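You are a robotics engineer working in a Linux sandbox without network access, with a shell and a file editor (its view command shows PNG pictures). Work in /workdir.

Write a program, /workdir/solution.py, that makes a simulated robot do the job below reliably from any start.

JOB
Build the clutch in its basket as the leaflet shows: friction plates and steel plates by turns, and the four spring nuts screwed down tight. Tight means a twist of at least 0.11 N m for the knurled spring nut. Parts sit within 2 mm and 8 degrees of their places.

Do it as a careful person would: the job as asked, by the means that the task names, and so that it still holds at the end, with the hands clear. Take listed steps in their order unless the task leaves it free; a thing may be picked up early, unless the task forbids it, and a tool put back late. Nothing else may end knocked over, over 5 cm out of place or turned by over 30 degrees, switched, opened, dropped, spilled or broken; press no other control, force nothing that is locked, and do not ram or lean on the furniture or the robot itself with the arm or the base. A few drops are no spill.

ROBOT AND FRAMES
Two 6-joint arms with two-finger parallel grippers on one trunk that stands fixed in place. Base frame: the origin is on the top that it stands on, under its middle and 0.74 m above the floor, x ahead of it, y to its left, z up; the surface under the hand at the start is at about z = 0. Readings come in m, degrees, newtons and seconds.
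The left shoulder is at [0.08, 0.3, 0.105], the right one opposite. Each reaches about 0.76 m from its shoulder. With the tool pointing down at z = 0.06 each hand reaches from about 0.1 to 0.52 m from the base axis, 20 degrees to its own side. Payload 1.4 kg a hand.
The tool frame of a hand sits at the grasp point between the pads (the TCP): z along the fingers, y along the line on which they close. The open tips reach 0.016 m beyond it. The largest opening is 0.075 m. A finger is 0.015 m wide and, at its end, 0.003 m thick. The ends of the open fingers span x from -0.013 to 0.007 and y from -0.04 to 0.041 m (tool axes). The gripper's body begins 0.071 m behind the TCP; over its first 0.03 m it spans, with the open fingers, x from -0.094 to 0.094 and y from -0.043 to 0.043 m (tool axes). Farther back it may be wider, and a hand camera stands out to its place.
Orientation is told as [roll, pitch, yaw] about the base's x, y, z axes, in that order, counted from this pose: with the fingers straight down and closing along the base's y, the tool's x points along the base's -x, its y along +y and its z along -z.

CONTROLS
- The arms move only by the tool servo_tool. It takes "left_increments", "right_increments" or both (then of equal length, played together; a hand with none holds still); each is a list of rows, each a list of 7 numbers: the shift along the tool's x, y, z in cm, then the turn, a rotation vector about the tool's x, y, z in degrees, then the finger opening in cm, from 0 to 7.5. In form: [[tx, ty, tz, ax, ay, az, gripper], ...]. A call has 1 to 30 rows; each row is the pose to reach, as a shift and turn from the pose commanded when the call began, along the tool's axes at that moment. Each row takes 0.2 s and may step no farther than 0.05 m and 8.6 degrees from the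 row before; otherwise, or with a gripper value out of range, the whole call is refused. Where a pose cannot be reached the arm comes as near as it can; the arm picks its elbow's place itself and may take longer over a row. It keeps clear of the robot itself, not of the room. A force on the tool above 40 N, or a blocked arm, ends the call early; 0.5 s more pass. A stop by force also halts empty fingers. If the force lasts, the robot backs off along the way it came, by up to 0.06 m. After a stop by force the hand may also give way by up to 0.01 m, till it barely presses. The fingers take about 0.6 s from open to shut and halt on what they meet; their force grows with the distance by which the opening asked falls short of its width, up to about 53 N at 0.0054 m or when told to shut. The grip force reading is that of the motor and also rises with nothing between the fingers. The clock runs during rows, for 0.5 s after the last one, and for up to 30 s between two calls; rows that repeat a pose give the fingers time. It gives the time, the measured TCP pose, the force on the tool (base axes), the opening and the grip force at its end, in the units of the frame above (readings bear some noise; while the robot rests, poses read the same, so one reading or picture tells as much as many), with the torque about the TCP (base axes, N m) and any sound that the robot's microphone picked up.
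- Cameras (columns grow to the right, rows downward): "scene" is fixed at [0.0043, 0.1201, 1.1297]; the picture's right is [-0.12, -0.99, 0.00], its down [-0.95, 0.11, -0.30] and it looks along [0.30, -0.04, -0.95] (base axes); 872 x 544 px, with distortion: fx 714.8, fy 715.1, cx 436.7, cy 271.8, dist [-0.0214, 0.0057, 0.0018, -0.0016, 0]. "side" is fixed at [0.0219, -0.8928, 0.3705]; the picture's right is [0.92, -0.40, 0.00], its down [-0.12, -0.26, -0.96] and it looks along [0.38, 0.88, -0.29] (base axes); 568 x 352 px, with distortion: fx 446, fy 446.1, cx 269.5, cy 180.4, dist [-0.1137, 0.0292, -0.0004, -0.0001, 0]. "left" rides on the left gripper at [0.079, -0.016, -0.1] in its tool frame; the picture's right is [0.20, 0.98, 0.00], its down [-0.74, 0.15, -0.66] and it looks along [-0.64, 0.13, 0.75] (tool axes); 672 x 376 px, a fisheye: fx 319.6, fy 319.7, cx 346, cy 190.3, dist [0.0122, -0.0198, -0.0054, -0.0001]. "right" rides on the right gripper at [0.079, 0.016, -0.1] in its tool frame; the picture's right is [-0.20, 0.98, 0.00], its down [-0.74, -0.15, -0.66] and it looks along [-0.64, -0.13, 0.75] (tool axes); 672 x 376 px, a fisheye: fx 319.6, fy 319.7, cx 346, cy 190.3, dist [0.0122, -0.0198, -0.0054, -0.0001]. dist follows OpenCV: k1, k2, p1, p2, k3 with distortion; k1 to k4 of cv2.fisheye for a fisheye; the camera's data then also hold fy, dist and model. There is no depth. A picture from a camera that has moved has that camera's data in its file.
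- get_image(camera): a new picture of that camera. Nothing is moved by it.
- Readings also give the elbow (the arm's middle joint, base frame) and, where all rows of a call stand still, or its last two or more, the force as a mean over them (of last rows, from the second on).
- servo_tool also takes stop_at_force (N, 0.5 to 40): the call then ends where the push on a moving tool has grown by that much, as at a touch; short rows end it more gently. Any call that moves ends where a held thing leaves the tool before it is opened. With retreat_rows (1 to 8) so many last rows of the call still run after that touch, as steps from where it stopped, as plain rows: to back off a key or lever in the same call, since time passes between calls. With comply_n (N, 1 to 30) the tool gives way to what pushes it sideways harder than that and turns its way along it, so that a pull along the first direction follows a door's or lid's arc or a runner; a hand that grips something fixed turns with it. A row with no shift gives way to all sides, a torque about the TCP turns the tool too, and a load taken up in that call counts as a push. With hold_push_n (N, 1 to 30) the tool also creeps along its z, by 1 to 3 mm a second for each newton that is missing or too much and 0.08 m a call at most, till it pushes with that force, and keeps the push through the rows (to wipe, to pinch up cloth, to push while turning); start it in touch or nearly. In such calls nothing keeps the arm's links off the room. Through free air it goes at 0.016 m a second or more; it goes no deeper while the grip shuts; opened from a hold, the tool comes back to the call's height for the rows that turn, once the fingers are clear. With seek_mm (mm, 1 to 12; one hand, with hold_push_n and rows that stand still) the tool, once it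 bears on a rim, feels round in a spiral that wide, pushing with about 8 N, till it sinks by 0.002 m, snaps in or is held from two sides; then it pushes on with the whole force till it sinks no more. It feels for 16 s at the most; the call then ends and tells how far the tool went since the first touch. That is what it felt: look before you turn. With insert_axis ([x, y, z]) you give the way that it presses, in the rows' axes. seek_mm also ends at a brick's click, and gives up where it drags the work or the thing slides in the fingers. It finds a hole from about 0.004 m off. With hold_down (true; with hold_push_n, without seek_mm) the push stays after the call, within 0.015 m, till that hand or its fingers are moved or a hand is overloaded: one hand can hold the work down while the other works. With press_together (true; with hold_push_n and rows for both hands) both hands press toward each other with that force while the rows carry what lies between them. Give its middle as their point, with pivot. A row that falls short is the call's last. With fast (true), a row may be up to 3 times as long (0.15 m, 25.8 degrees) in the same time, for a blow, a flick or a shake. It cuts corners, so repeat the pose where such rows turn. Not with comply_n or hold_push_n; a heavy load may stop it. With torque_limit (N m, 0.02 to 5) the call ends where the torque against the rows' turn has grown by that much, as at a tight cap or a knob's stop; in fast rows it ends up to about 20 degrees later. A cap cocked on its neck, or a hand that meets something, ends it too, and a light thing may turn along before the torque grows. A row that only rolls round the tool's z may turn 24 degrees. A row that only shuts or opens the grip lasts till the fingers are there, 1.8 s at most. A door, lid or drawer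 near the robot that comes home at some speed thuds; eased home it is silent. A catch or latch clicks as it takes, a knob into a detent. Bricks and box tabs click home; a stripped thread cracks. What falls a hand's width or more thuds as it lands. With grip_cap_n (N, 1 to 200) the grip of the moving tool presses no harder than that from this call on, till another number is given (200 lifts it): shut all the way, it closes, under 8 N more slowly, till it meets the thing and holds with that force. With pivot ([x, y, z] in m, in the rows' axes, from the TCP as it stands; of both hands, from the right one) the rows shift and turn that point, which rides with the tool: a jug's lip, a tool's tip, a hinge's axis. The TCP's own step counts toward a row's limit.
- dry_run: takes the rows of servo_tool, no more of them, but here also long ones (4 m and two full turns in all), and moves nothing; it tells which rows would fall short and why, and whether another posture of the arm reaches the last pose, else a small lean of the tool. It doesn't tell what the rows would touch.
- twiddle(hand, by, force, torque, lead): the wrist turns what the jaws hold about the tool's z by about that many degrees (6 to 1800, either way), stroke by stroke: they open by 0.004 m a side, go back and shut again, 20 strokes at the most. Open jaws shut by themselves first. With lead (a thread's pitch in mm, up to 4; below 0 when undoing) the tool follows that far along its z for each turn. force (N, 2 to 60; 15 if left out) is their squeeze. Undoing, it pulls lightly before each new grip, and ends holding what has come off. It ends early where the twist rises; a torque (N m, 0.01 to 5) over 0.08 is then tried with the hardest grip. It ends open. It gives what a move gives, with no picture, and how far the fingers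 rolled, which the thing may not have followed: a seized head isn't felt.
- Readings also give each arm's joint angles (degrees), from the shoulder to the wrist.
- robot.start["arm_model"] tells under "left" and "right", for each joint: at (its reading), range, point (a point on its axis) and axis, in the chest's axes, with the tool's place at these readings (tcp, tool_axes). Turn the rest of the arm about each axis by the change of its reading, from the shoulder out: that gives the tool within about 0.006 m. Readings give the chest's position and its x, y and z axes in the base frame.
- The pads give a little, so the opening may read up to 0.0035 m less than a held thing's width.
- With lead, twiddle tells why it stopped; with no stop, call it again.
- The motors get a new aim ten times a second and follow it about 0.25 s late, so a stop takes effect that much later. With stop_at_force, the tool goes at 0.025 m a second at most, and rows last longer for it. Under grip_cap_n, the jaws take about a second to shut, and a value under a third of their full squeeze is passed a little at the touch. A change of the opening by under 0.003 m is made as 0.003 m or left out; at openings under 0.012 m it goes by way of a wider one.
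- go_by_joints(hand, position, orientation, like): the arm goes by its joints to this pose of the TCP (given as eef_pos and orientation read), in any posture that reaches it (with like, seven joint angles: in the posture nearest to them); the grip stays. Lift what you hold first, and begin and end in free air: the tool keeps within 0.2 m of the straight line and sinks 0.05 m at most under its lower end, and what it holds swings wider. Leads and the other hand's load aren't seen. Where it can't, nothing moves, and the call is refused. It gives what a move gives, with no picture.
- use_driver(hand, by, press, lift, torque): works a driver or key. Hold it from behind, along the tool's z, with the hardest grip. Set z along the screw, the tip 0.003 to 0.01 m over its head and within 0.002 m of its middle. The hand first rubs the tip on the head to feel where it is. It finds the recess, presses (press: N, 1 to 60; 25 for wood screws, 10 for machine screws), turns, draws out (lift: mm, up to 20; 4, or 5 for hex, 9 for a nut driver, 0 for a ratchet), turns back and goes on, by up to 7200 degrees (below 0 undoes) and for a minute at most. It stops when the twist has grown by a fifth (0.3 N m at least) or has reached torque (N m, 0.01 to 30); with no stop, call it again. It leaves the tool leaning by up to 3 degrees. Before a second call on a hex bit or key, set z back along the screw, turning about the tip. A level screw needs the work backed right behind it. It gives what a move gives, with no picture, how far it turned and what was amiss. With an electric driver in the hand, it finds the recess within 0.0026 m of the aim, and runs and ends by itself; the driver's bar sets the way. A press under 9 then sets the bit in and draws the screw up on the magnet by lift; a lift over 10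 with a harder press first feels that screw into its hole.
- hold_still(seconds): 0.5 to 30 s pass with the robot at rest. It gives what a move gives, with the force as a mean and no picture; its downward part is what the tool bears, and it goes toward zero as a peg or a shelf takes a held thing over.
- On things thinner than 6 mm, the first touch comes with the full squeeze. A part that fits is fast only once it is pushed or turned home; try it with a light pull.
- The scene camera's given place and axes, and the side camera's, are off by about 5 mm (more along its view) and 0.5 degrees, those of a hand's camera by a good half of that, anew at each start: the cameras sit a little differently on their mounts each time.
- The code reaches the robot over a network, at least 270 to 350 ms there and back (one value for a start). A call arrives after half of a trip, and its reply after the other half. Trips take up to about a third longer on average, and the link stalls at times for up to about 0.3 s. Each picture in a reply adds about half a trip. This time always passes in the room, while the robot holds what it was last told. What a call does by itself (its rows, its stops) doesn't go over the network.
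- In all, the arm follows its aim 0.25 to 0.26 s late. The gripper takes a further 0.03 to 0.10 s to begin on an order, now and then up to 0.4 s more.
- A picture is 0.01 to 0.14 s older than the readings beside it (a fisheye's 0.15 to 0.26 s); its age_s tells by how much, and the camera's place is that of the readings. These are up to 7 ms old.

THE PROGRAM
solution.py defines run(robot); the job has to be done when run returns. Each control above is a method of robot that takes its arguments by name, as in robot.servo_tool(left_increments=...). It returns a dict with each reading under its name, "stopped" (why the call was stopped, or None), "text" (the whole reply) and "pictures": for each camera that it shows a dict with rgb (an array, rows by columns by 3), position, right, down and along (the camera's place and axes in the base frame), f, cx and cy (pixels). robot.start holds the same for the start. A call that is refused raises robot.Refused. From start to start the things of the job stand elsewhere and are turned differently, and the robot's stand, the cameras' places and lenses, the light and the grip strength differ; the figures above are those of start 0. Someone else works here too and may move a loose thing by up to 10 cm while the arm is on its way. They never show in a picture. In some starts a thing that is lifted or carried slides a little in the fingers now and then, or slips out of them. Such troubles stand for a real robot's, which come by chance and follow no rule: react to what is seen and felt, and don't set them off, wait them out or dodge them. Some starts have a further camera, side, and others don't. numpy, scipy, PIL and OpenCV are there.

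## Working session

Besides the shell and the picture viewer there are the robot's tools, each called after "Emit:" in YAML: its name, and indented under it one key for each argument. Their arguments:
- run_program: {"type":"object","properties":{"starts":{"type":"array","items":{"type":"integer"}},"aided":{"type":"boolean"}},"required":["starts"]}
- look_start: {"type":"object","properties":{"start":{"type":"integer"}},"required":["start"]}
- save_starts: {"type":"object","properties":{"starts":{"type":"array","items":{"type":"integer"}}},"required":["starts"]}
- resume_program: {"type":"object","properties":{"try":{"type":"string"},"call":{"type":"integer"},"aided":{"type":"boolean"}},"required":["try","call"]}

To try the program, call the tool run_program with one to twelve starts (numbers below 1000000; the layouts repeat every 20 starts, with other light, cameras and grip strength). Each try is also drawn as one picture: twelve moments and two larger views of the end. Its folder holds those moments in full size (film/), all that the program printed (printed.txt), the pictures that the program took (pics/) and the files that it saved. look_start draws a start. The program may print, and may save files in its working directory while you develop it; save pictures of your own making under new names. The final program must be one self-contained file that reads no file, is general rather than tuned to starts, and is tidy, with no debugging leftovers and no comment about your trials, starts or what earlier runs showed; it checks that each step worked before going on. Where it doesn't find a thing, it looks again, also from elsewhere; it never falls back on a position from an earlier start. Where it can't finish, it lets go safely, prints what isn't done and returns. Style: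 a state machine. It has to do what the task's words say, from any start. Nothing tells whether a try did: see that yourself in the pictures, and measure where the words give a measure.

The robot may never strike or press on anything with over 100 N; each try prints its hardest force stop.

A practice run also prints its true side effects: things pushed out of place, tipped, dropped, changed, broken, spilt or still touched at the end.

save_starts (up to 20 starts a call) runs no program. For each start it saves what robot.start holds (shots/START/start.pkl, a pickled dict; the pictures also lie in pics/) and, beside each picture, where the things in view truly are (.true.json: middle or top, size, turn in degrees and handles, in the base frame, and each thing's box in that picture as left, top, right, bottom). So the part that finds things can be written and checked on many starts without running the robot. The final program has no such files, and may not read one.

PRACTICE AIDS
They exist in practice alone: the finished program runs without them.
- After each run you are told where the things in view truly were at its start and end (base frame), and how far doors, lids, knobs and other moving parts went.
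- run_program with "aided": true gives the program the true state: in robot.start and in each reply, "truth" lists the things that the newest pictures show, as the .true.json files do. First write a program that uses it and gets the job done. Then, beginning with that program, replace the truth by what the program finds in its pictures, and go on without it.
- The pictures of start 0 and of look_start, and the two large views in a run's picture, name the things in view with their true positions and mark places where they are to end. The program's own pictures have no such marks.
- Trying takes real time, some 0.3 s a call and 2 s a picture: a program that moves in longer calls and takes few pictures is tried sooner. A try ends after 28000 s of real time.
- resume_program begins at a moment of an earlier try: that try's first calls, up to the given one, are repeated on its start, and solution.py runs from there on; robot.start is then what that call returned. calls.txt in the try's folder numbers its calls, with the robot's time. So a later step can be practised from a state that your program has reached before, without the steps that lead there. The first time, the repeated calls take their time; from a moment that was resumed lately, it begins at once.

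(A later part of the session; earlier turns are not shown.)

View /workdir/tmp/a.png

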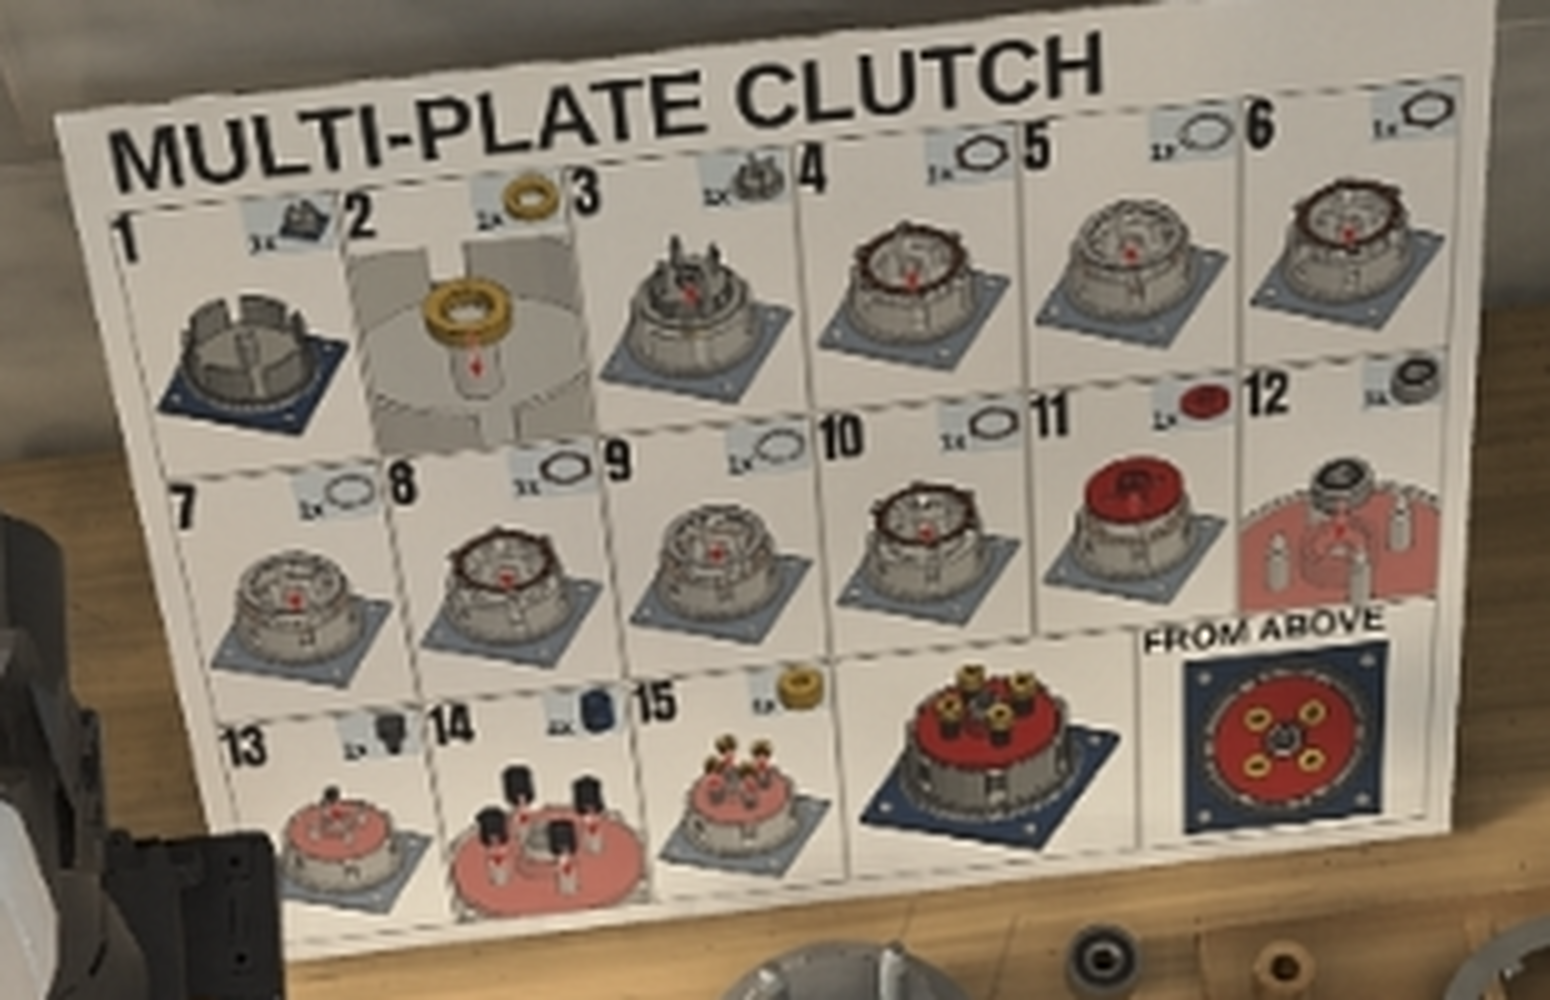

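View /workdir/runs/002_start13/pics/000_scene.png

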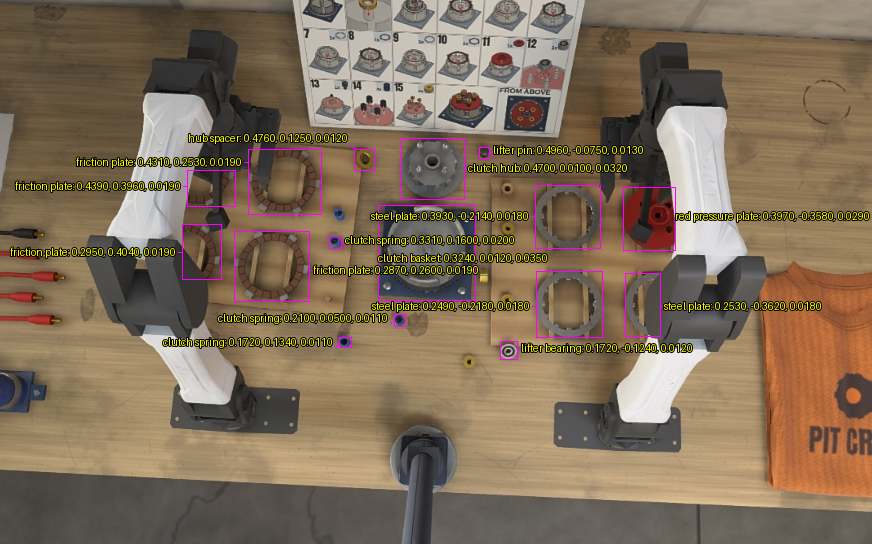

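```bash
cd /workdir; ls -R runs | head -30
```

```text
runs:
002_start13

runs/002_start13:
pics

runs/002_start13/pics:
000_left.json
000_left.png
000_right.json
000_right.png
000_scene.json
000_scene.png
000_side.json
000_side.png
```

```bash
cd /workdir; cat > tmp/kin.py <<'E'
import pickle, numpy as np
from scipy.spatial.transform import Rotation as Rot
s=pickle.load(open('/workdir/shots/0/start.pkl','rb'))
class Kin:
    def __init__(s,m,chest):
        idx=[0,1,3,4,5,6]
        s.at=np.radians(np.array(m['at'])[idx]); s.rng=np.radians(np.array(m['range'])[idx])
        s.pt=np.array(m['point'])[idx]+chest; s.ax=np.array(m['axis'])[idx]; s.ax/=np.linalg.norm(s.ax,axis=1)[:,None]
        s.tcp=np.array(m['tcp'])+chest; s.R=Rot.from_matrix(np.array(m['tool_axes']).T).as_matrix()
    def fk(s,q):
        R=np.eye(3); t=np.zeros(3); P=[];A=[]
        for i in range(6):
            P.append(R@s.pt[i]+t); A.append(R@s.ax[i])
            Ri=Rot.from_rotvec(s.ax[i]*(q[i]-s.at[i])).as_matrix()
            t=t+R@(s.pt[i]-Ri@s.pt[i]); R=R@Ri
        return R@s.tcp+t,R@s.R,np.array(P),np.array(A)
    def ik(s,p,R,q=None):
        q=s.at.copy() if q is None else q.copy()
        for it in range(100):
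            pp,RR,P,A=s.fk(q)
            e=np.r_[p-pp,0.2*Rot.from_matrix(R@RR.T).as_rotvec()]
            if np.linalg.norm(e)<1e-5: break
            J=np.vstack([np.cross(A,pp-P).T,0.2*A.T])
            dq=np.linalg.solve(J.T@J+1e-5*np.eye(6),J.T@e)
            q=q+dq*min(1,0.4/np.abs(dq).max())
        return q,np.linalg.norm(e)
R0=np.diag([-1.,1,-1])
if __name__=='__main__':
    k=Kin(s['arm_model']['left'],np.array(s['chest position']))
    for pitch in (0,-15,-30):
      print('pitch',pitch)
      for z in (0.01,0.06,0.1,0.14,0.18,0.22,0.26):
        row=[]
        for r in (0.08,0.12,0.16,0.2,0.25,0.3,0.35,0.4,0.45,0.5,0.55,0.6):
            q,e=k.ik(np.array([0.06+r,0.3,z]),Rot.from_euler('y',pitch,degrees=True).as_matrix()@R0)
            ok=e<1e-4 and np.all(q>k.rng[:,0]) and np.all(q<k.rng[:,1])
            row.append(('%4.0f/%3.0f/%3.0f'%tuple(np.degrees(q[1:4])))+(' ' if ok else 'X'))
        print(z,' '.join(row))
E
python3 tmp/kin.py
```

```text
pitch 0
0.01  -31/153/ 57   -19/147/ 52    -9/140/ 49     0/132/ 48    11/120/ 49    21/107/ 52    31/ 92/ 57    42/ 73/ 65    57/ 46/ 77    65/ 34/ 81X   68/ 30/ 82X   69/ 29/ 81X
0.06  -34/143/ 71   -23/138/ 65   -13/131/ 62    -4/124/ 61     7/112/ 61    17/100/ 63    28/ 84/ 68    41/ 64/ 75    61/ 27/ 92X   62/ 29/ 89X   64/ 29/ 87X   65/ 29/ 85X
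0.1  -34/134/ 80   -24/129/ 75   -15/123/ 72    -6/116/ 70     5/105/ 70    16/ 92/ 72    27/ 76/ 76    41/ 54/ 85    56/ 29/ 95X   58/ 29/ 92X   60/ 29/ 90X   62/ 29/ 88X
0.14  -33/124/ 88X  -24/120/ 84   -15/114/ 81    -6/107/ 79     5/ 96/ 79    16/ 83/ 81    28/ 66/ 86    46/ 37/ 97X   52/ 29/ 98X   55/ 29/ 96X   57/ 29/ 93X   58/ 29/ 91X
0.18  -30/114/ 96X  -22/109/ 92X  -13/104/ 90X   -5/ 97/ 88X    6/ 86/ 88X   18/ 72/ 91X   32/ 51/ 97X   46/ 29/105X   49/ 29/102X   51/ 29/ 99X   54/ 29/ 96X   55/ 29/ 94X
0.22  -27/102/104X  -19/ 98/101X  -11/ 92/ 99X   -2/ 85/ 97X    9/ 73/ 98X   22/ 56/102X   44/ 18/117X   43/ 29/108X   46/ 29/105X   48/ 29/102X   51/ 29/ 99X   53/ 29/ 97X
0.26  -22/ 89/113X  -14/ 85/110X   -7/ 79/108X    2/ 70/108X   14/ 56/110X   31/ 30/119X   36/ 29/115X   39/ 29/111X   43/ 29/108X   45/ 29/105X   48/ 29/102X   50/ 29/100X
pitch -15
0.01  -53/159/ 59   -39/156/ 48   -26/150/ 41   -15/144/ 36    -3/134/ 34     8/123/ 35    18/110/ 37    28/ 96/ 41    39/ 78/ 48    52/ 55/ 58    64/ 33/ 67X   67/ 29/ 68X
0.06  -52/148/ 70   -41/145/ 61   -29/140/ 54   -19/135/ 50    -7/126/ 47     4/115/ 46    14/103/ 48    25/ 88/ 52    37/ 70/ 58    53/ 41/ 70    61/ 29/ 74X   63/ 29/ 72X
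0.1  -50/138/ 77   -40/135/ 69   -30/132/ 63   -20/126/ 59    -9/118/ 56     2/108/ 55    13/ 95/ 57    24/ 80/ 61    37/ 60/ 68    63/ 12/ 89X   57/ 29/ 78X   59/ 29/ 76X
0.14  -47/128/ 84   -38/126/ 77   -29/122/ 72   -20/117/ 68    -9/109/ 65     2/ 99/ 65    13/ 86/ 66    25/ 70/ 70    40/ 46/ 79    51/ 29/ 84X   54/ 29/ 82X   56/ 29/ 79X
0.18  -43/117/ 91X  -35/115/ 85   -27/111/ 80   -18/106/ 77    -8/ 98/ 74     3/ 88/ 74    14/ 75/ 76    28/ 56/ 81    45/ 28/ 92X   48/ 29/ 88X   50/ 29/ 85X   53/ 29/ 82X
0.22  -38/105/ 98X  -31/103/ 93X  -23/100/ 89X  -15/ 95/ 86    -5/ 87/ 83     6/ 76/ 84    18/ 60/ 86    35/ 34/ 96X   41/ 29/ 94X   45/ 29/ 91X   47/ 29/ 88X   50/ 29/ 85X
0.26  -32/ 92/105X  -26/ 90/101X  -19/ 86/ 97X  -11/ 81/ 95X   -1/ 72/ 93X   11/ 59/ 95X   26/ 38/101X   35/ 29/101X   38/ 29/ 97X   41/ 29/ 94X   44/ 29/ 91X   47/ 29/ 88X
pitch -30
0.01  -79/163/ 66   -62/163/ 49   -46/161/ 35   -31/156/ 25   -16/148/ 18    -4/139/ 16     7/128/ 16    17/115/ 18    26/101/ 22    37/ 85/ 29    49/ 64/ 37    73/ 18/ 59 
0.06  -72/152/ 71   -60/152/ 58   -47/150/ 48   -35/146/ 39   -22/139/ 32    -9/130/ 29     2/120/ 28    12/108/ 29    23/ 94/ 33    34/ 77/ 39    48/ 54/ 48    62/ 29/ 59X
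0.1  -67/142/ 75   -57/142/ 65   -46/140/ 56   -36/137/ 49   -23/131/ 42   -11/123/ 39    -0/113/ 37    11/101/ 38    21/ 87/ 42    34/ 69/ 47    50/ 41/ 59    58/ 29/ 62X
0.14  -62/132/ 80   -53/132/ 71   -44/130/ 63   -35/127/ 57   -23/122/ 51   -12/114/ 48    -1/104/ 46    10/ 93/ 47    21/ 78/ 51    35/ 58/ 57    50/ 32/ 67X   54/ 29/ 66X
0.18  -56/121/ 85   -49/121/ 77   -41/120/ 71   -32/117/ 65   -22/112/ 60   -11/104/ 57    -0/ 95/ 56    11/ 82/ 57    23/ 66/ 61    39/ 41/ 70    48/ 29/ 72X   51/ 29/ 69X
0.22  -50/110/ 90X  -44/110/ 84   -36/108/ 78   -29/106/ 73   -19/100/ 68    -9/ 93/ 66     2/ 83/ 65    14/ 70/ 67    27/ 50/ 72    42/ 29/ 79X   45/ 29/ 76X   48/ 29/ 72X
0.26  -44/ 97/ 97X  -38/ 97/ 91X  -31/ 96/ 85   -24/ 93/ 81   -15/ 88/ 77    -5/ 80/ 75     6/ 69/ 75    19/ 53/ 79    36/ 25/ 88X   38/ 29/ 82X   42/ 29/ 79X   45/ 29/ 75X
```

```bash
cd /workdir; mkdir -p dev; cat > dev/lib0.py <<'E'
import numpy as np, pickle, time
from scipy.spatial.transform import Rotation as Rot
R0=np.diag([-1.,1,-1])
def ori(rpy): return Rot.from_euler('xyz',rpy,degrees=True).as_matrix()@R0
LOG=[]
class Arm:
    def __init__(s,robot,side):
        s.robot=robot; s.side=side; s.take(robot.start)
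        s.cp=np.array([0.4,0.3 if side=='left' else -0.3,0.13]); s.cp=s.p.copy(); s.cR=R0.copy(); s.g=7.5
    def take(s,r):
        s.r=r; s.p=np.array(r[s.side+'_eef_pos']); s.R=ori(r[s.side+'_orientation'])
    def go(s,p,R,g=None,step=0.03,extra=0,**kw):
        p=np.array(p,float)
        if g is not None: s.g=g
        d=s.cR.T@(p-s.cp); w=Rot.from_matrix(s.cR.T@R).as_rotvec(degrees=True)
        n=int(min(30,max(1,np.ceil(np.linalg.norm(d)/step),np.ceil(np.linalg.norm(w)/7))))
        rows=[[*(d*100*k/n),*(w*k/n),s.g] for k in range(1,n+1)]
        rows+= [rows[-1]]*min(extra,30-n)
        rows=[[float(x) for x in r] for r in rows]
        t=time.time()
        r=s.robot.servo_tool(**{s.side+'_increments':rows},**kw)
        s.cp=p; s.cR=R; s.take(r)
        print(s.side,'go',p.round(4),'err mm',((s.p-p)*1000).round(1),'deg',Rot.from_matrix(s.R@R.T).as_rotvec(degrees=True).round(1),'F',r[s.side+'_wrist_force'],'q',r[s.side+'_joint angles'],'t',r['time'],r['stopped'],list(r['pictures']),round(time.time()-t,2))
        return r
    def look(s,cam=None):
        t=time.time()
        r=s.robot.get_image(camera=cam or s.side)
        LOG.append(r); print('pic',len(LOG)-1,cam or s.side,round(time.time()-t,2))
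        return r
def aim(side,target,lean,yaw=None):
    base=np.array([0.06,0.3 if side=='left' else -0.3])
    az=np.degrees(np.arctan2(*(np.array(target[:2])-base)[::-1]))
    yaw=az if yaw is None else yaw
    return Rot.from_euler('z',az,degrees=True).as_matrix()@Rot.from_euler('y',-lean,degrees=True).as_matrix()@Rot.from_euler('z',yaw-az,degrees=True).as_matrix()@R0
E
cat dev/lib0.py > solution.py; cat >> solution.py <<'E'
def run(robot):
    print(robot.start['text'])
    L=Arm(robot,'left'); Rr=Arm(robot,'right')
    r=L.go(L.cp+[0,0,0.001],L.cR); print(r['text']); print({k:v for k,v in r.items() if k not in('text','pictures')})
    r=L.look(); print(r['text'], list(r))
    for p,lean,yaw in [((0.33,0.33,0.06),0,0),((0.44,0.33,0.045),0,0),((0.33,0.21,0.07),0,0),((0.36,0.18,0.12),0,-60),((0.32,0.07,0.12),0,None),((0.35,0.04,0.12),0,None),((0.34,0.06,0.12),0,20),((0.31,0.03,0.12),0,-100),((0.42,0.09,0.12),15,None),((0.46,0.07,0.10),15,None),((0.24,0.12,0.13),25,None),((0.23,0.10,0.07),40,None)]:
        if p[2]==0.07 and lean==40:
            L.go((0.2,0.16,0.13),aim('left',p,lean,yaw))
            p=(0.215,0.15,0.07)
        L.go(p,aim('left',p,lean,yaw),extra=1); L.look()
    L.go((0.2,0.2,0.14),aim('left',(0.2,0.2),10))
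    for g in (5,2.5,0):
        L.go(L.cp,L.cR,g=g,extra=2); L.look()
    L.go((0.2,0.45,0.14),aim('left',(0.2,0.45),10))
    for p,lean,yaw in [((0.45,-0.39,0.085),0,None),((0.31,-0.326,0.08),0,None),((0.32,-0.18,0.05),0,None),((0.33,-0.07,0.07),0,None),((0.33,-0.07,0.07),0,0),((0.45,-0.06,0.07),20,None),((0.495,-0.025,0.05),25,None)]:
        Rr.go(p,aim('right',p,lean,yaw),extra=1); Rr.look()
    Rr.go((0.35,-0.2,0.14),aim('right',(0.35,-0.2),10))
    Rr.go((0.2,-0.45,0.14),aim('right',(0.2,-0.45),10))
    Rr.look('scene')
    pickle.dump(LOG,open('log.pkl','wb'))
E
```

```text
(no output)
```

Emit:
run_program:
  starts: [0]
  aided: true

```text
start 0: the program ran to its end; ended at 73 s after 52 calls; force stops 0; side effects: none; picture: runs/003_start0/film.png
truly, at the start (base frame, m): clutch basket middle [0.31, 0.06, 0.035], turned -90.0 degrees; hub spacer middle [0.568, 0.337, 0.004], turned 127.0 degrees; clutch hub middle [0.466, 0.07, 0.032], turned -87.0 degrees; friction plate middle [0.286, 0.476, 0.019], turned -92.0 degrees; steel plate middle [0.296, -0.182, 0.018], turned -89.0 degrees; friction plate middle [0.28, 0.332, 0.019], turned -92.0 degrees; steel plate middle [0.298, -0.326, 0.018], turned -89.0 degrees; friction plate middle [0.43, 0.471, 0.019], turned -92.0 degrees; steel plate middle [0.44, -0.18, 0.018], turned -89.0 degrees; friction plate middle [0.424, 0.327, 0.019], turned -92.0 degrees; red pressure plate middle [0.441, -0.401, 0.021], turned -87.0 degrees; lifter bearing middle [0.497, -0.023, 0.006], turned -103.0 degrees; lifter pin middle [0.322, -0.05, 0.013], turned -128.0 degrees; clutch spring middle [0.224, 0.222, 0.02], turned -34.0 degrees; clutch spring middle [0.203, 0.059, 0.011], turned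 91.0 degrees; clutch spring middle [0.315, 0.21, 0.02], turned -26.0 degrees
truly, at the end (base frame, m): clutch basket middle [0.31, 0.06, 0.035], turned -90.0 degrees; hub spacer middle [0.568, 0.337, 0.004], turned 127.0 degrees; clutch hub middle [0.466, 0.07, 0.032], turned -87.0 degrees; friction plate middle [0.286, 0.476, 0.019], turned -92.0 degrees; steel plate middle [0.296, -0.182, 0.018], turned -89.0 degrees; friction plate middle [0.28, 0.332, 0.019], turned -92.0 degrees; steel plate middle [0.298, -0.326, 0.018], turned -89.0 degrees; friction plate middle [0.43, 0.471, 0.019], turned -92.0 degrees; steel plate middle [0.44, -0.18, 0.018], turned -89.0 degrees; friction plate middle [0.424, 0.327, 0.019], turned -92.0 degrees; red pressure plate middle [0.441, -0.401, 0.021], turned -87.0 degrees; lifter bearing middle [0.497, -0.023, 0.006], turned -103.0 degrees; lifter pin middle [0.322, -0.05, 0.013], turned -128.0 degrees; clutch spring middle [0.224, 0.222, 0.02], turned -34.0 degrees; clutch spring middle [0.203, 0.059, 0.011], turned 91.0 degrees; clutch spring middle [0.315, 0.21, 0.02], turned -26.0 degrees
 ] F [-0.6, 1.1, 1.4] q [41.8, -44.4, 0.0, 139.1, 45.8, 85.1, -4.1] t 36.8 None [] 0.66
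pic 12 left 0.69
left go [0.2  0.2  0.14] err mm [-6.6  7.1 46.6] deg [-0.6  0.8 -4. ] F [-2.1, 1.2, -3.4] q [34.3, -20.8, 0.0, 106.3, 84.9, 88.1, -5.0] t 39.2 None [] 0.52
left go [0.2  0.2  0.14] err mm [-6.2  7.7 46.9] deg [-0.6  0.8 -4. ] F [-1.8, -0.3, -0.6] q [34.1, -20.8, 0.0, 106.3, 84.9, 88.1, -5.2] t 40.9 None [] 0.38
pic 13 left 0.99
left go [0.2  0.2  0.14] err mm [-6.1  7.6 46.9] deg [-0.6  0.8 -4. ] F [-1.1, -0.1, -2.8] q [34.1, -20.8, 0.0, 106.2, 84.9, 88.1, -5.2] t 43.0 None [] 0.48
pic 14 left 0.7
left go [0.2  0.2  0.14] err mm [-6.   7.6 47. ] deg [-0.6  0.8 -3.9] F [-1.8, -0.8, -2.5] q [34.1, -20.7, 0.0, 106.2, 84.9, 88.1, -5.2] t 45.2 None [] 0.45
pic 15 left 0.62
left go [0.2  0.45 0.14] err mm [ 9.3  4.7 45. ] deg [-1.3  1.3 -4.4] F [-2.8, -2.4, -3.7] q [-45.7, -8.7, 0.0, 98.0, 82.5, 89.6, -3.1] t 49.0 None [] 0.87
right go [ 0.45  -0.39   0.085] err mm [-2.   1.3 -1.1] deg [ 0.5  1.6 -0. ] F [-8.5, 2.9, -3.4] q [-12.9, 42.3, 0.0, 56.4, 83.0, 89.9, 0.1] t 50.8 None [] 0.68
pic 16 right 0.67
right go [ 0.31  -0.326  0.08 ] err mm [-1.7 -0.2  1.6] deg [ 0.5  2.4 -0.3] F [4.4, -1.4, 1.8] q [-6.2, 7.9, 0.0, 106.6, 68.0, 89.8, 0.0] t 53.5 None [] 0.65
pic 17 right 0.69
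right go [ 0.32 -0.18  0.05] err mm [-6.7  0.1  3.4] deg [ 0.2  1.9 -0.3] F [-2.5, -1.7, 0.8] q [24.7, 14.9, 0.0, 104.4, 62.3, 89.0, 0.2] t 56.1 None [] 0.61
pic 18 right 1.02
right go [ 0.33 -0.07  0.07] err mm [-3.4  0.1  4.4] deg [ 0.6  1.6 -0.2] F [-3.4, -3.5, -1.0] q [40.1, 29.1, 0.0, 79.7, 72.1, 88.5, -0.1] t 58.5 None [] 0.56
pic 19 right 0.63
right go [ 0.33 -0.07  0.07] err mm [-1.9  1.1  1.5] deg [0.1 2.4 0.6] F [3.4, 2.8, -0.1] q [35.9, 28.4, 0.0, 81.6, 71.9, 88.5, 35.3] t 61.3 None [] 0.68
pic 20 right 0.99
right go [ 0.45 -0.06  0.07] err mm [-3.5 -0.5  2.7] deg [ 0.   2.  -0.1] F [-3.2, -1.5, 0.2] q [31.4, 34.3, 0.0, 71.4, 56.0, 89.0, 0.3] t 64.0 None [] 0.68
pic 21 right 0.66
right go [ 0.495 -0.025  0.05 ] err mm [ 0.3 -0.9  2.4] deg [ 0.5  1.7 -0.3] F [1.8, 2.1, 2.2] q [31.7, 44.6, 0.0, 59.8, 51.8, 88.6, 0.3] t 66.2 None [] 0.51
pic 22 right 0.63
right go [ 0.35 -0.2   0.14] err mm [2.7 3.  0.5] deg [ 0.5  2.  -0.2] F [1.6, 1.4, 0.0] q [18.8, 10.5, 0.0, 88.8, 72.5, 88.9, 0.1] t 69.4 None [] 0.93
right go [ 0.2  -0.45  0.14] err mm [-0.4  2.6  4.8] deg [ 0.6  2.3 -0.3] F [-0.7, 0.9, -0.4] q [-45.6, -12.7, 0.0, 110.5, 74.1, 91.5, 1.5] t 72.2 None [] 0.81
pic 23 scene 0.94
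```

```bash
cd /workdir; ls runs/003_start0 runs/003_start0/pics | head -80 | tr '\n' ' '; sed -n 18,100p runs/003_start0/printed.txt | cut -c1-1500; head -5 runs/003_start0/calls.txt
```

```text
runs/003_start0: calls.txt film film.png log.pkl pics printed.txt solution.py  runs/003_start0/pics: 000_left.json 000_left.png 000_right.json 000_right.png 000_scene.json 000_scene.png 000_side.json 000_side.png 002_left.json 002_left.png 004_left.json 004_left.png 007_left.json 007_left.png 009_left.json 009_left.png 012_left.json 012_left.png 014_left.json 014_left.png 016_left.json 016_left.png 019_left.json 019_left.png 022_left.json 022_left.png 024_left.json 024_left.png 027_left.json 027_left.png 029_left.json 029_left.png 033_left.json 033_left.png 037_left.json 037_left.png 039_left.json 039_left.png 041_left.json 041_left.png 045_right.json 045_right.png 047_right.json 047_right.png 050_right.json 050_right.png 052_right.json 052_right.png 055_right.json 055_right.png 057_right.json 057_right.png 059_right.json 059_right.png 064_scene.json 064_scene.png chest position: [0.0, -0.0, 0.1051]
chest axes: [[1.0, 0.0, 0.0], [0.0, 1.0, 0.0], [0.0, 0.0, 1.0]]
left go [0.3965 0.2958 0.1207] err mm [-0.1 -0.4 -0.9] deg [-0.4  1.  -0.1] F [-1.5, -0.1, -1.5] q [0.5, 25.3, 0.0, 74.8, 80.8, 89.6, 0.5] t 0.9 None [] 0.26
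time: 0.9
left_eef_pos: [0.3964, 0.2954, 0.1198]
left_orientation: [-0.4, 1.0, -0.1]
left_wrist_force: [-1.5, -0.1, -1.5]
left_torque: [0.03, -0.01, 0.03]
left_gripper_width: 0.0749
left_finger_force: 0.1
left_joint angles: [0.5, 25.3, 0.0, 74.8, 80.8, 89.6, 0.5]
left_elbow: [0.193, 0.2991, 0.3439]
right_eef_pos: [0.3953, -0.2955, 0.122]
right_orientation: [0.5, 2.1, 0.0]
right_wrist_force: [-0.2, 0.0, -0.2]
right_torque: [-0.02, -0.03, -0.03]
right_gripper_width: 0.0749
right_finger_force: 0.1
right_joint angles: [0.5, 26.2, 0.0, 73.4, 82.5, 89.5, 0.5]
right_elbow: [0.1961, -0.2989, 0.342]
left joints allow a turn about the tool's z of: [120.0, -120.0]
chest position: [0.0, -0.0, 0.1051]
chest axes: [[1.0, 0.0, 0.0], [0.0, 1.0, 0.0], [0.0, 0.0, 1.0]]
{'stopped': None, 'time': 0.9, 'left_eef_pos': [0.3964, 0.2954, 0.1198], 'left_orientation': [-0.4, 1.0, -0.1], 'left_wrist_force': [-1.5, -0.1, -1.5], 'left_torque': [0.03, -0.01, 0.03], 'left_gripper_width': 0.0749, 'left_finger_force': 0.1, 'left_joint angles': [0.5, 25.3, 0.0, 74.8, 80.8, 89.6, 0.5], 'left_elbow': [0.193, 0.2991, 0.3439], 'right_eef_pos': [0.3953, -0.2955, 0.122], 'right_orientation': [0.5, 2.1, 0.0], 'right_wrist_force': [-0.2, 0.0, -0.2], 'right_torque': [-0.02, -0.03, -0.03], 'right_gripper_width': 0.0749, 'right_finger_force': 0.1, 'right_joint angles': [0.5, 26.2, 0.0, 73.4, 82.5, 89.5, 0.5], 'right_elbow': [0.1961, -0.2989, 0.342], "left joints allow a turn about the tool's z of": [120.0, -120.0], 'chest position': [0.0, -0.0, 0.1051], 'chest axes': [[1.0, 0.0, 0.0], [0.0, 1.0, 0.0], [0.0, 0.0, 1.0]], 'truth': [{'name': 'clutch basket', 'centre': [0.31, 0.06, 0.035], 'size': [0.15, 0.15, 0.07], 'yaw': -90.0, 'tilt': 0, 'foot_top_z': [0.0, 0.07]}, {'name': 'hub spacer', 'centre': [0.568, 0.337, 0.004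], 'size': [0.032, 0.032, 0.008], 'yaw': 127.0, 'tilt': 0, 'foot_top_z': [0.0, 0.008]}, {'name': 'clutch hub', 'centre': [0.466, 0.07, 0.032], 'size': [0.106, 0.106, 0.064], 'yaw': -87.0, 'tilt': 0, 'foot_top_z': [0.0, 0.064]}, {'name': 'friction plate', 'centre': [0.286, 0.476, 0.019], 'size': [0.12, 0.11, 0.003], 'yaw': -92.0, 'tilt': 0, 'foot_top_z': [0.017, 0.02]}, {'name': 'steel plate', 'centre': [0.296, -0.182, 0.018], 'size': [0.106, 0.106, 0.002]
pic 0 left 0.66
taken ['stopped', 'text', 'taken', 'truth', 'pictures']
left go [0.33 0.33 0.06] err mm [ 0.3 -1.3 -1.7] deg [-0.4  1.4  0.1] F [3.9, -0.6, 0.9] q [-5.4, 12.7, 0.0, 106.1, 62.7, 89.7, -5.3] t 3.3 None [] 0.5
pic 1 left 0.64
left go [0.44  0.33  0.045] err mm [-2.8  0.8  0.3] deg [-0.4  0.6 -0.1] F [-4.9, 0.3, -1.6] q [-4.3, 36.0, 0.0, 75.5, 69.1, 89.7, -4.4] t 5.6 None [] 0.51
pic 2 left 1.06
left go [0.33 0.21 0.07] err mm [ 0.9 -0.8  1.4] deg [-0.5  0.9 -0.2] F [4.4, -1.2, -0.2] q [15.8, 14.0, 0.0, 101.3, 65.5, 89.3, 15.5] t 8.4 None [] 0.59
pic 3 left 0.72
left go [0.36 0.18 0.12] err mm [-0.4  1.2  2.2] deg [-0.5  0.9  0.5] F [-3.2, 2.3, -1.8] q [25.6, 19.5, 0.0, 82.3, 78.7, 89.2, -33.9] t 11.8 None [] 0.76
pic 4 left 0.9
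left go [0.32 0.07 0.12] err mm [-1.3  0.8  3.8] deg [-0.5  1.  -0.3] F [-3.9, 3.8, -2.2] q [41.1, 27.1, 0.0, 71.2, 82.1, 89.0, -0.6] t 14.2 None [] 0.53
pic 5 left 0.79
left go [0.35 0.04 0.12] err mm [-1.1  3.1  3.3] deg [-0.9  0.5  0.1] F [-4.7, 4.5, -1.8] q [41.3, 38.1, 0.0, 54.0, 87.7, 89.0, -0.5] t 16.2 None [] 0.41
pic 6 left 0.59
left go [0.34 0.06 0.12] err mm [-0.1 -0.9 -0.8] deg [ 0.1  1.6 -0.4] F [4.3, -1.6, 1.8] q [34.8, 28.9, 0.0, 69.8, 82.7, 89.1, 54.3] t 19.5 None [] 0.77
pic 7 left 0.95
left go [0.31 0.03 0.12] err mm [ 0.2  0.4 -0.8] deg [0.3 1.6 0.4] F [2.5, -3.1, 1.0] q [51.8, 29.6, 0.0, 68.5, 83.1, 89.0, -47.9] t 24.7 None [] 1.27
pic 8 left 1.08
left go [0.42 0.09 0.12] err mm [-4.3 -0.1 -2.2] deg [ 0.   2.2 -0.5] F [-1.2, -0.4, -0.5] q [30.1, 29.7, 0.0, 67.8, 69.4, 88.8, -0.4] t 28.4 None [] 0.94
pic 9 left 0.66
left go [0.46 0.07 0.1 ] err mm [-2.9 -0.9  2. ] deg [-0.5  0.9 -0.2] F [-6.3, 2.5, -2.5] q [29.8, 40.8, 0.0, 53.6, 71.0, 89.1, 0.0] t 30.4 None [] 0.41
pic 10 left 0.97
left go [0.24 0.12 0.13] err mm [ 2.5 -2.   6.3] deg [-0.9  0.9 -0.1] F [1.0, -1.6, 1.6] q [44.0, -16.6, 0.0, 117.1, 54.6, 88.4, -0.5] t 33.6 None [] 0.75
pic 11 left 0.75
left go [0.2  0.16 0.13] err mm [ 1.5 -1.2  7.3] deg [-0.6  0.9  0.1] F [0.0, -1.6, 0.1] q [41.1, -44.3, 0.0, 135.1, 49.9, 83.8, -5.8] t 35.5 None [] 0.44
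left go [0.215 0.15  0.07 ] err mm [-10.7   6.4  50.5] deg [-0.7  1.  -4. ] F [-0.6, 1.1, 1.4] q [41.8, -44.4, 0.0, 139.1, 45.8, 85.1, -4.1] t 36.8 None [] 0.66
pic 12 left 0.69
left go [0.2  0.2  0.14] err mm [-6.6  7.1 46.6] deg [-0.6  0.8 -4. ] F [-2.1, 1.2, -3.4] q [34.3, -20.8, 0.0, 106.3, 84.9, 88.1, -5.0] t 39.2 None [] 0.52
left go [0.2  0.2  0.14] err mm [-6.2  7.7 46.9] deg [-0.6  0.8 -4. ] F [-1.8, -0.3, -0.6] q [34.1, -20.8, 0.0, 106.3, 84.9, 88.1, -5.2] t 40.9 None [] 0.38
pic 13 left 0.99
left go [0.2  0.2  0.14] err mm [-6.1  7.6 46.9] deg [-0.6  0.8 -4. ] F [-1.1, -0.1, -2.8] q [34.1, -20.8, 0.0, 106.2, 84.9, 88.1, -5.2] t 43.0 None [] 0.48
pic 14 left 0.7
left go [0.2  0.2  0.14] err mm [-6.   7.6 47. ] deg [-0.6  0.8 -3.9] F [-1.8, -0.8, -2.5] q [34.1, -20.7, 0.0, 106.2, 84.9, 88.1, -5.2] t 45.2 None [] 0.45
pic 15 left 0.62
left go [0.2  0.45 0.14] err mm [ 9.3  4.7 45. ] deg [-1.3  1.3 -4.4] F [-2.8, -2.4, -3.7] q [-45.7, -8.7, 0.0, 98.0, 82.5, 89.6, -3.1] t 49.0 None [] 0.87
right go [ 0.45  -0.39   0.085] err mm [-2.   1.3 -1.1] deg [ 0.5  1.6 -0. ] F [-8.5, 2.9, -3.4] q [-12.9, 42.3, 0.0, 56.4, 83.0, 89.9, 0.1] t 50.8 None [] 0.68
pic 16 right 0.67
right go [ 0.31  -0.326  0.08 ] err mm [-1.7 -0.2  1.6] deg [ 0.5  2.4 -0.3] F [4.4, -1.4, 1.8] q [-6.2, 7.9, 0.0, 106.6, 68.0, 89.8, 0.0] t 53.5 None [] 0.65
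pic 17 right 0.69
right go [ 0.32 -0.18  0.05] err mm [-6.7  0.1  3.4] deg [ 0.2  1.9 -0.3] F [-2.5, -1.7, 0.8] q [24.7, 14.9, 0.0, 104.4, 62.3, 89.0, 0.2] t 56.1 None [] 0.61
pic 18 right 1.02
right go [ 0.33 -0.07  0.07] err mm [-3.4  0.1  4.4] deg [ 0.6  1.6 -0.2] F [-3.4, -3.5, -1.0] q [40.1, 29.1, 0.0, 79.7, 72.1, 88.5, -0.1] t 58.5 None [] 0.56
pic 19 right 0.63
right go [ 0.33 -0.07  0.07] err mm [-1.9  1.1  1.5] deg [0.1 2.4 0.6] F [3.4, 2.8, -0.1] q [35.9, 28.4, 0.0, 81.6, 71.9, 88.5, 35.3] t 61.3 None [] 0.68
pic 20 right 0.99
right go [ 0.45 -0.06  0.07] err mm [-3.5 -0.5  2.7] deg [ 0.   2.  -0.1] F [-3.2, -1.5, 0.2] q [31.4, 34.3, 0.0, 71.4, 56.0, 89.0, 0.3] t 64.0 None [] 0.68
pic 21 right 0.66
right go [ 0.495 -0.025  0.05 ] err mm [ 0.3 -0.9  2.4] deg [ 0.5  1.7 -0.3] F [1.8, 2.1, 2.2] q [31.7, 44.6, 0.0, 59.8, 51.8, 88.6, 0.3] t 66.2 None [] 0.51
pic 22 right 0.63
right go [ 0.35 -0.2   0.14] err mm [2.7 3.  0.5] deg [ 0.5  2.  -0.2] F [1.6, 1.4, 0.0] q [18.8, 10.5, 0.0, 88.8, 72.5, 88.9, 0.1] t 69.4 None [] 0.93
right go [ 0.2  -0.45  0.14] err mm [-0.4  2.6  4.8] deg [ 0.6  2.3 -0.3] F [-0.7, 0.9, -0.4] q [-45.6, -12.7, 0.0, 110.5, 74.1, 91.5, 1.5] t 72.2 None [] 0.81
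pic 23 scene 0.94
1 0.9 s servo_tool
2 1.2 s get_image
3 3.3 s servo_tool
4 3.6 s get_image
5 5.6 s servo_tool
```

```bash
cd /workdir; cat > dev/mont.py <<'E'
import sys,pickle,cv2,numpy as np
def mont(ims,cols,out,scale=1.0,labels=None):
    ims=[cv2.resize(i,None,fx=scale,fy=scale,interpolation=cv2.INTER_CUBIC if scale>1 else cv2.INTER_AREA) if scale!=1 else i.copy() for i in ims]
    h=max(i.shape[0] for i in ims); w=max(i.shape[1] for i in ims)
    rows=(len(ims)+cols-1)//cols
    M=np.zeros((rows*h,cols*w,3),np.uint8)
    for k,i in enumerate(ims):
        i=np.ascontiguousarray(i)
        if labels: cv2.putText(i,str(labels[k]),(4,16),0,0.55,(0,255,255),2)
        M[k//cols*h:k//cols*h+i.shape[0],k%cols*w:k%cols*w+i.shape[1]]=i
    cv2.imwrite(out,M)
if __name__=='__main__':
    L=pickle.load(open(sys.argv[1],'rb')); idx=[int(a) for a in sys.argv[4].split(',')]
    mont([list(L[i]['pictures'].values())[0]['rgb'][:,:,::-1] for i in idx],int(sys.argv[2]),'/workdir/tmp/a.png',float(sys.argv[3]),idx)
E
python3 dev/mont.py runs/003_start0/log.pkl 2 1.4 2,3,5,6,7,8
```

```text
(no output)
```

View /workdir/tmp/a.png

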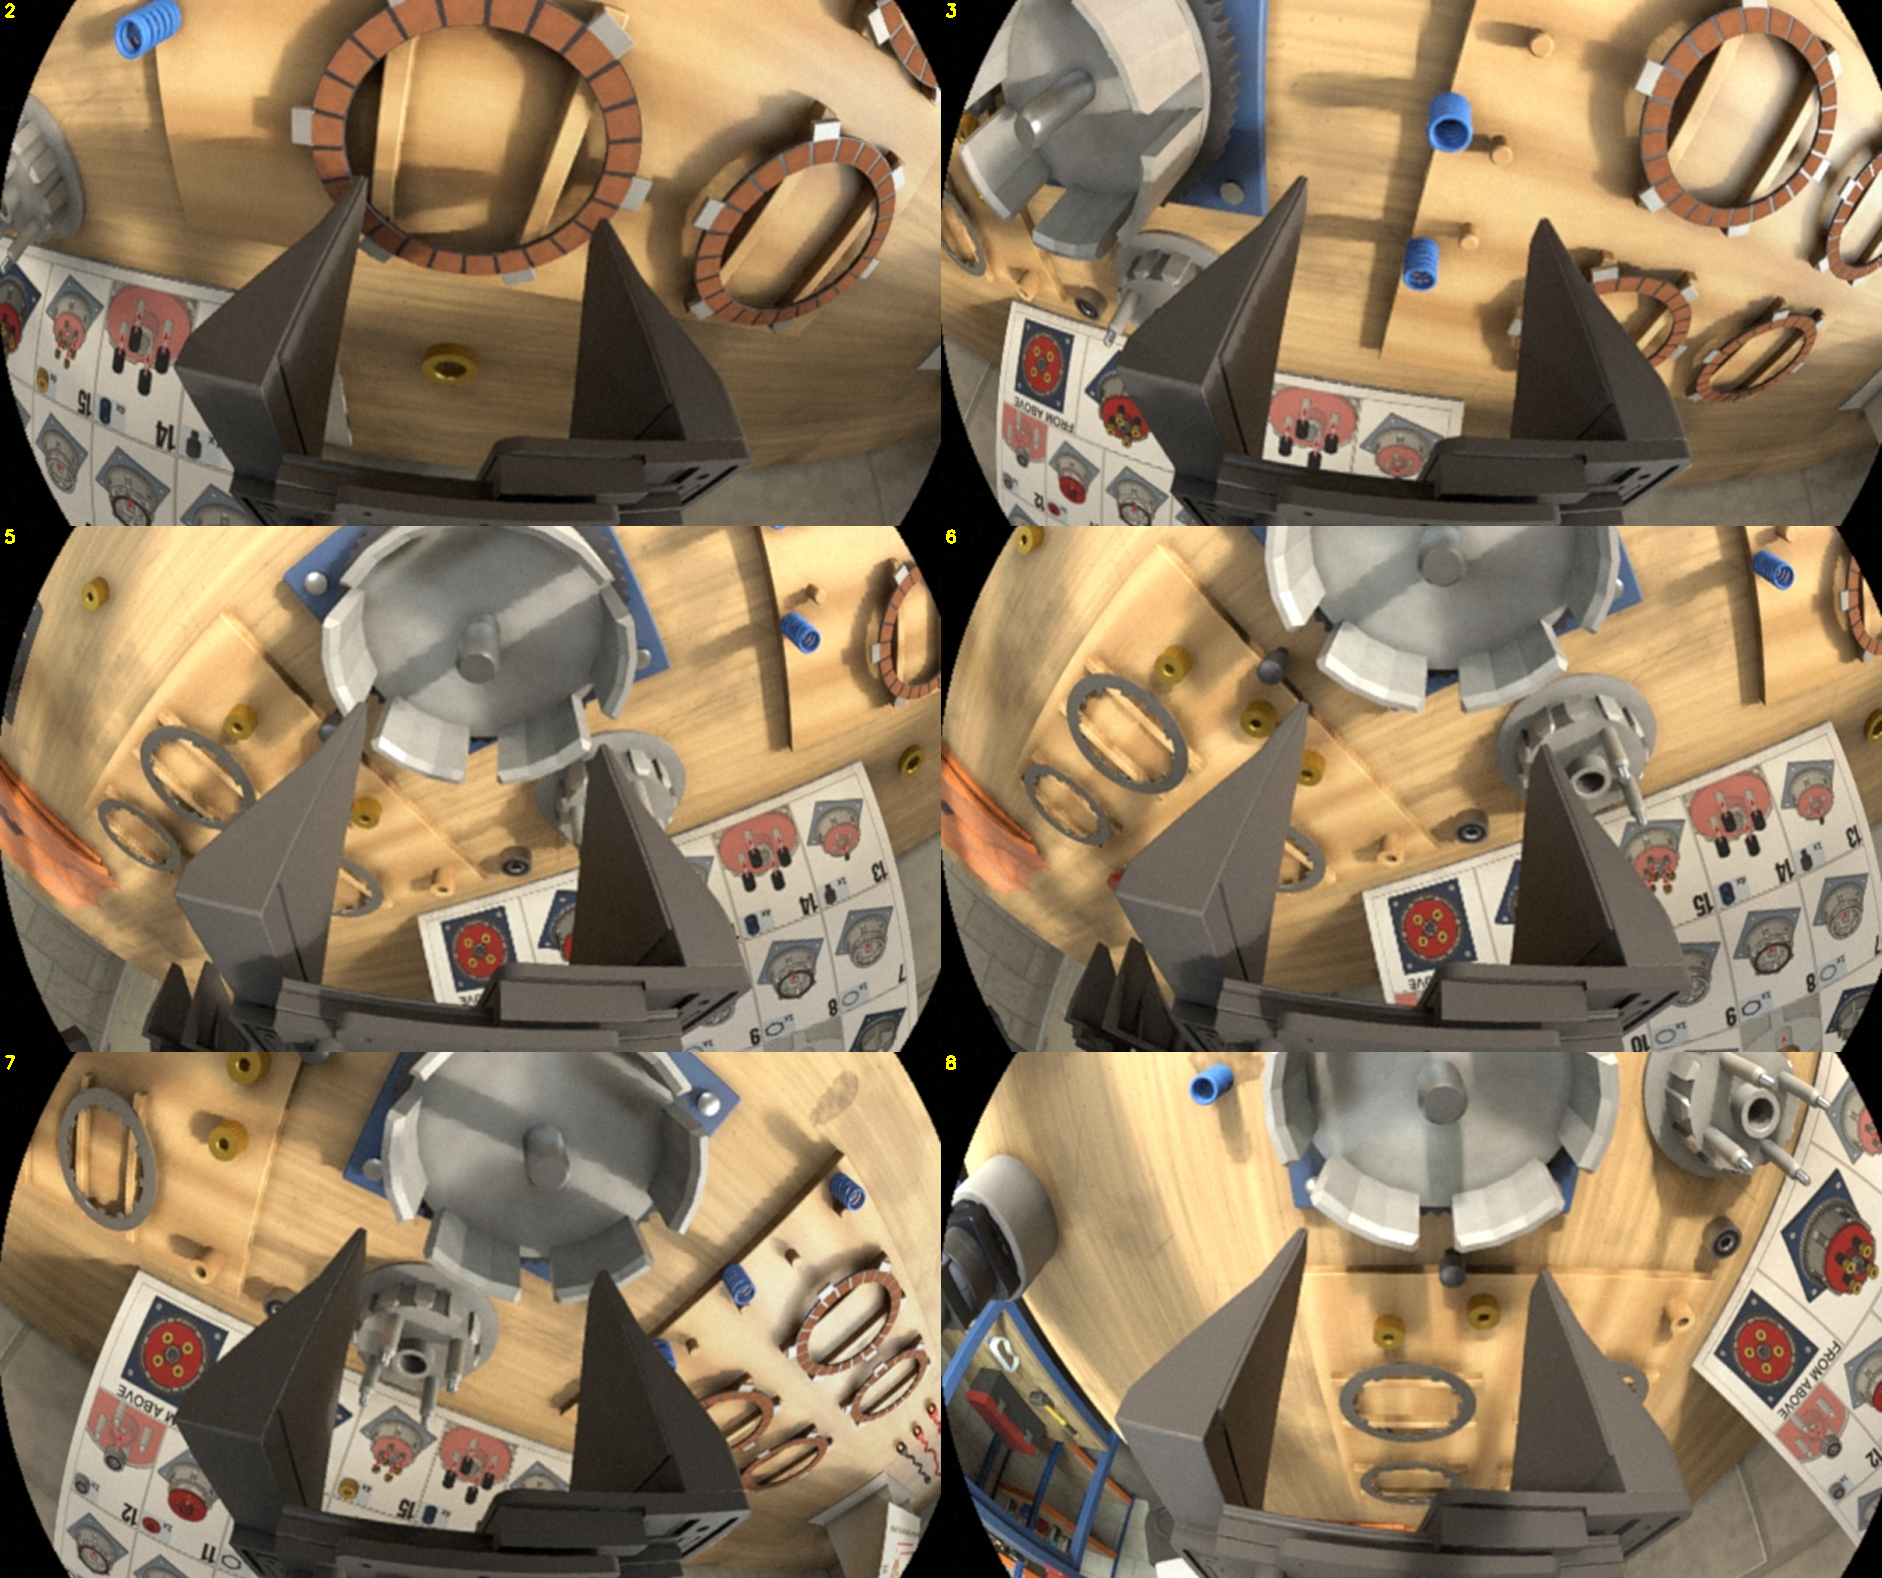

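```bash
cd /workdir; python3 dev/mont.py runs/003_start0/log.pkl 2 1.4 9,10,16,18,20,22
```

```text
(no output)
```

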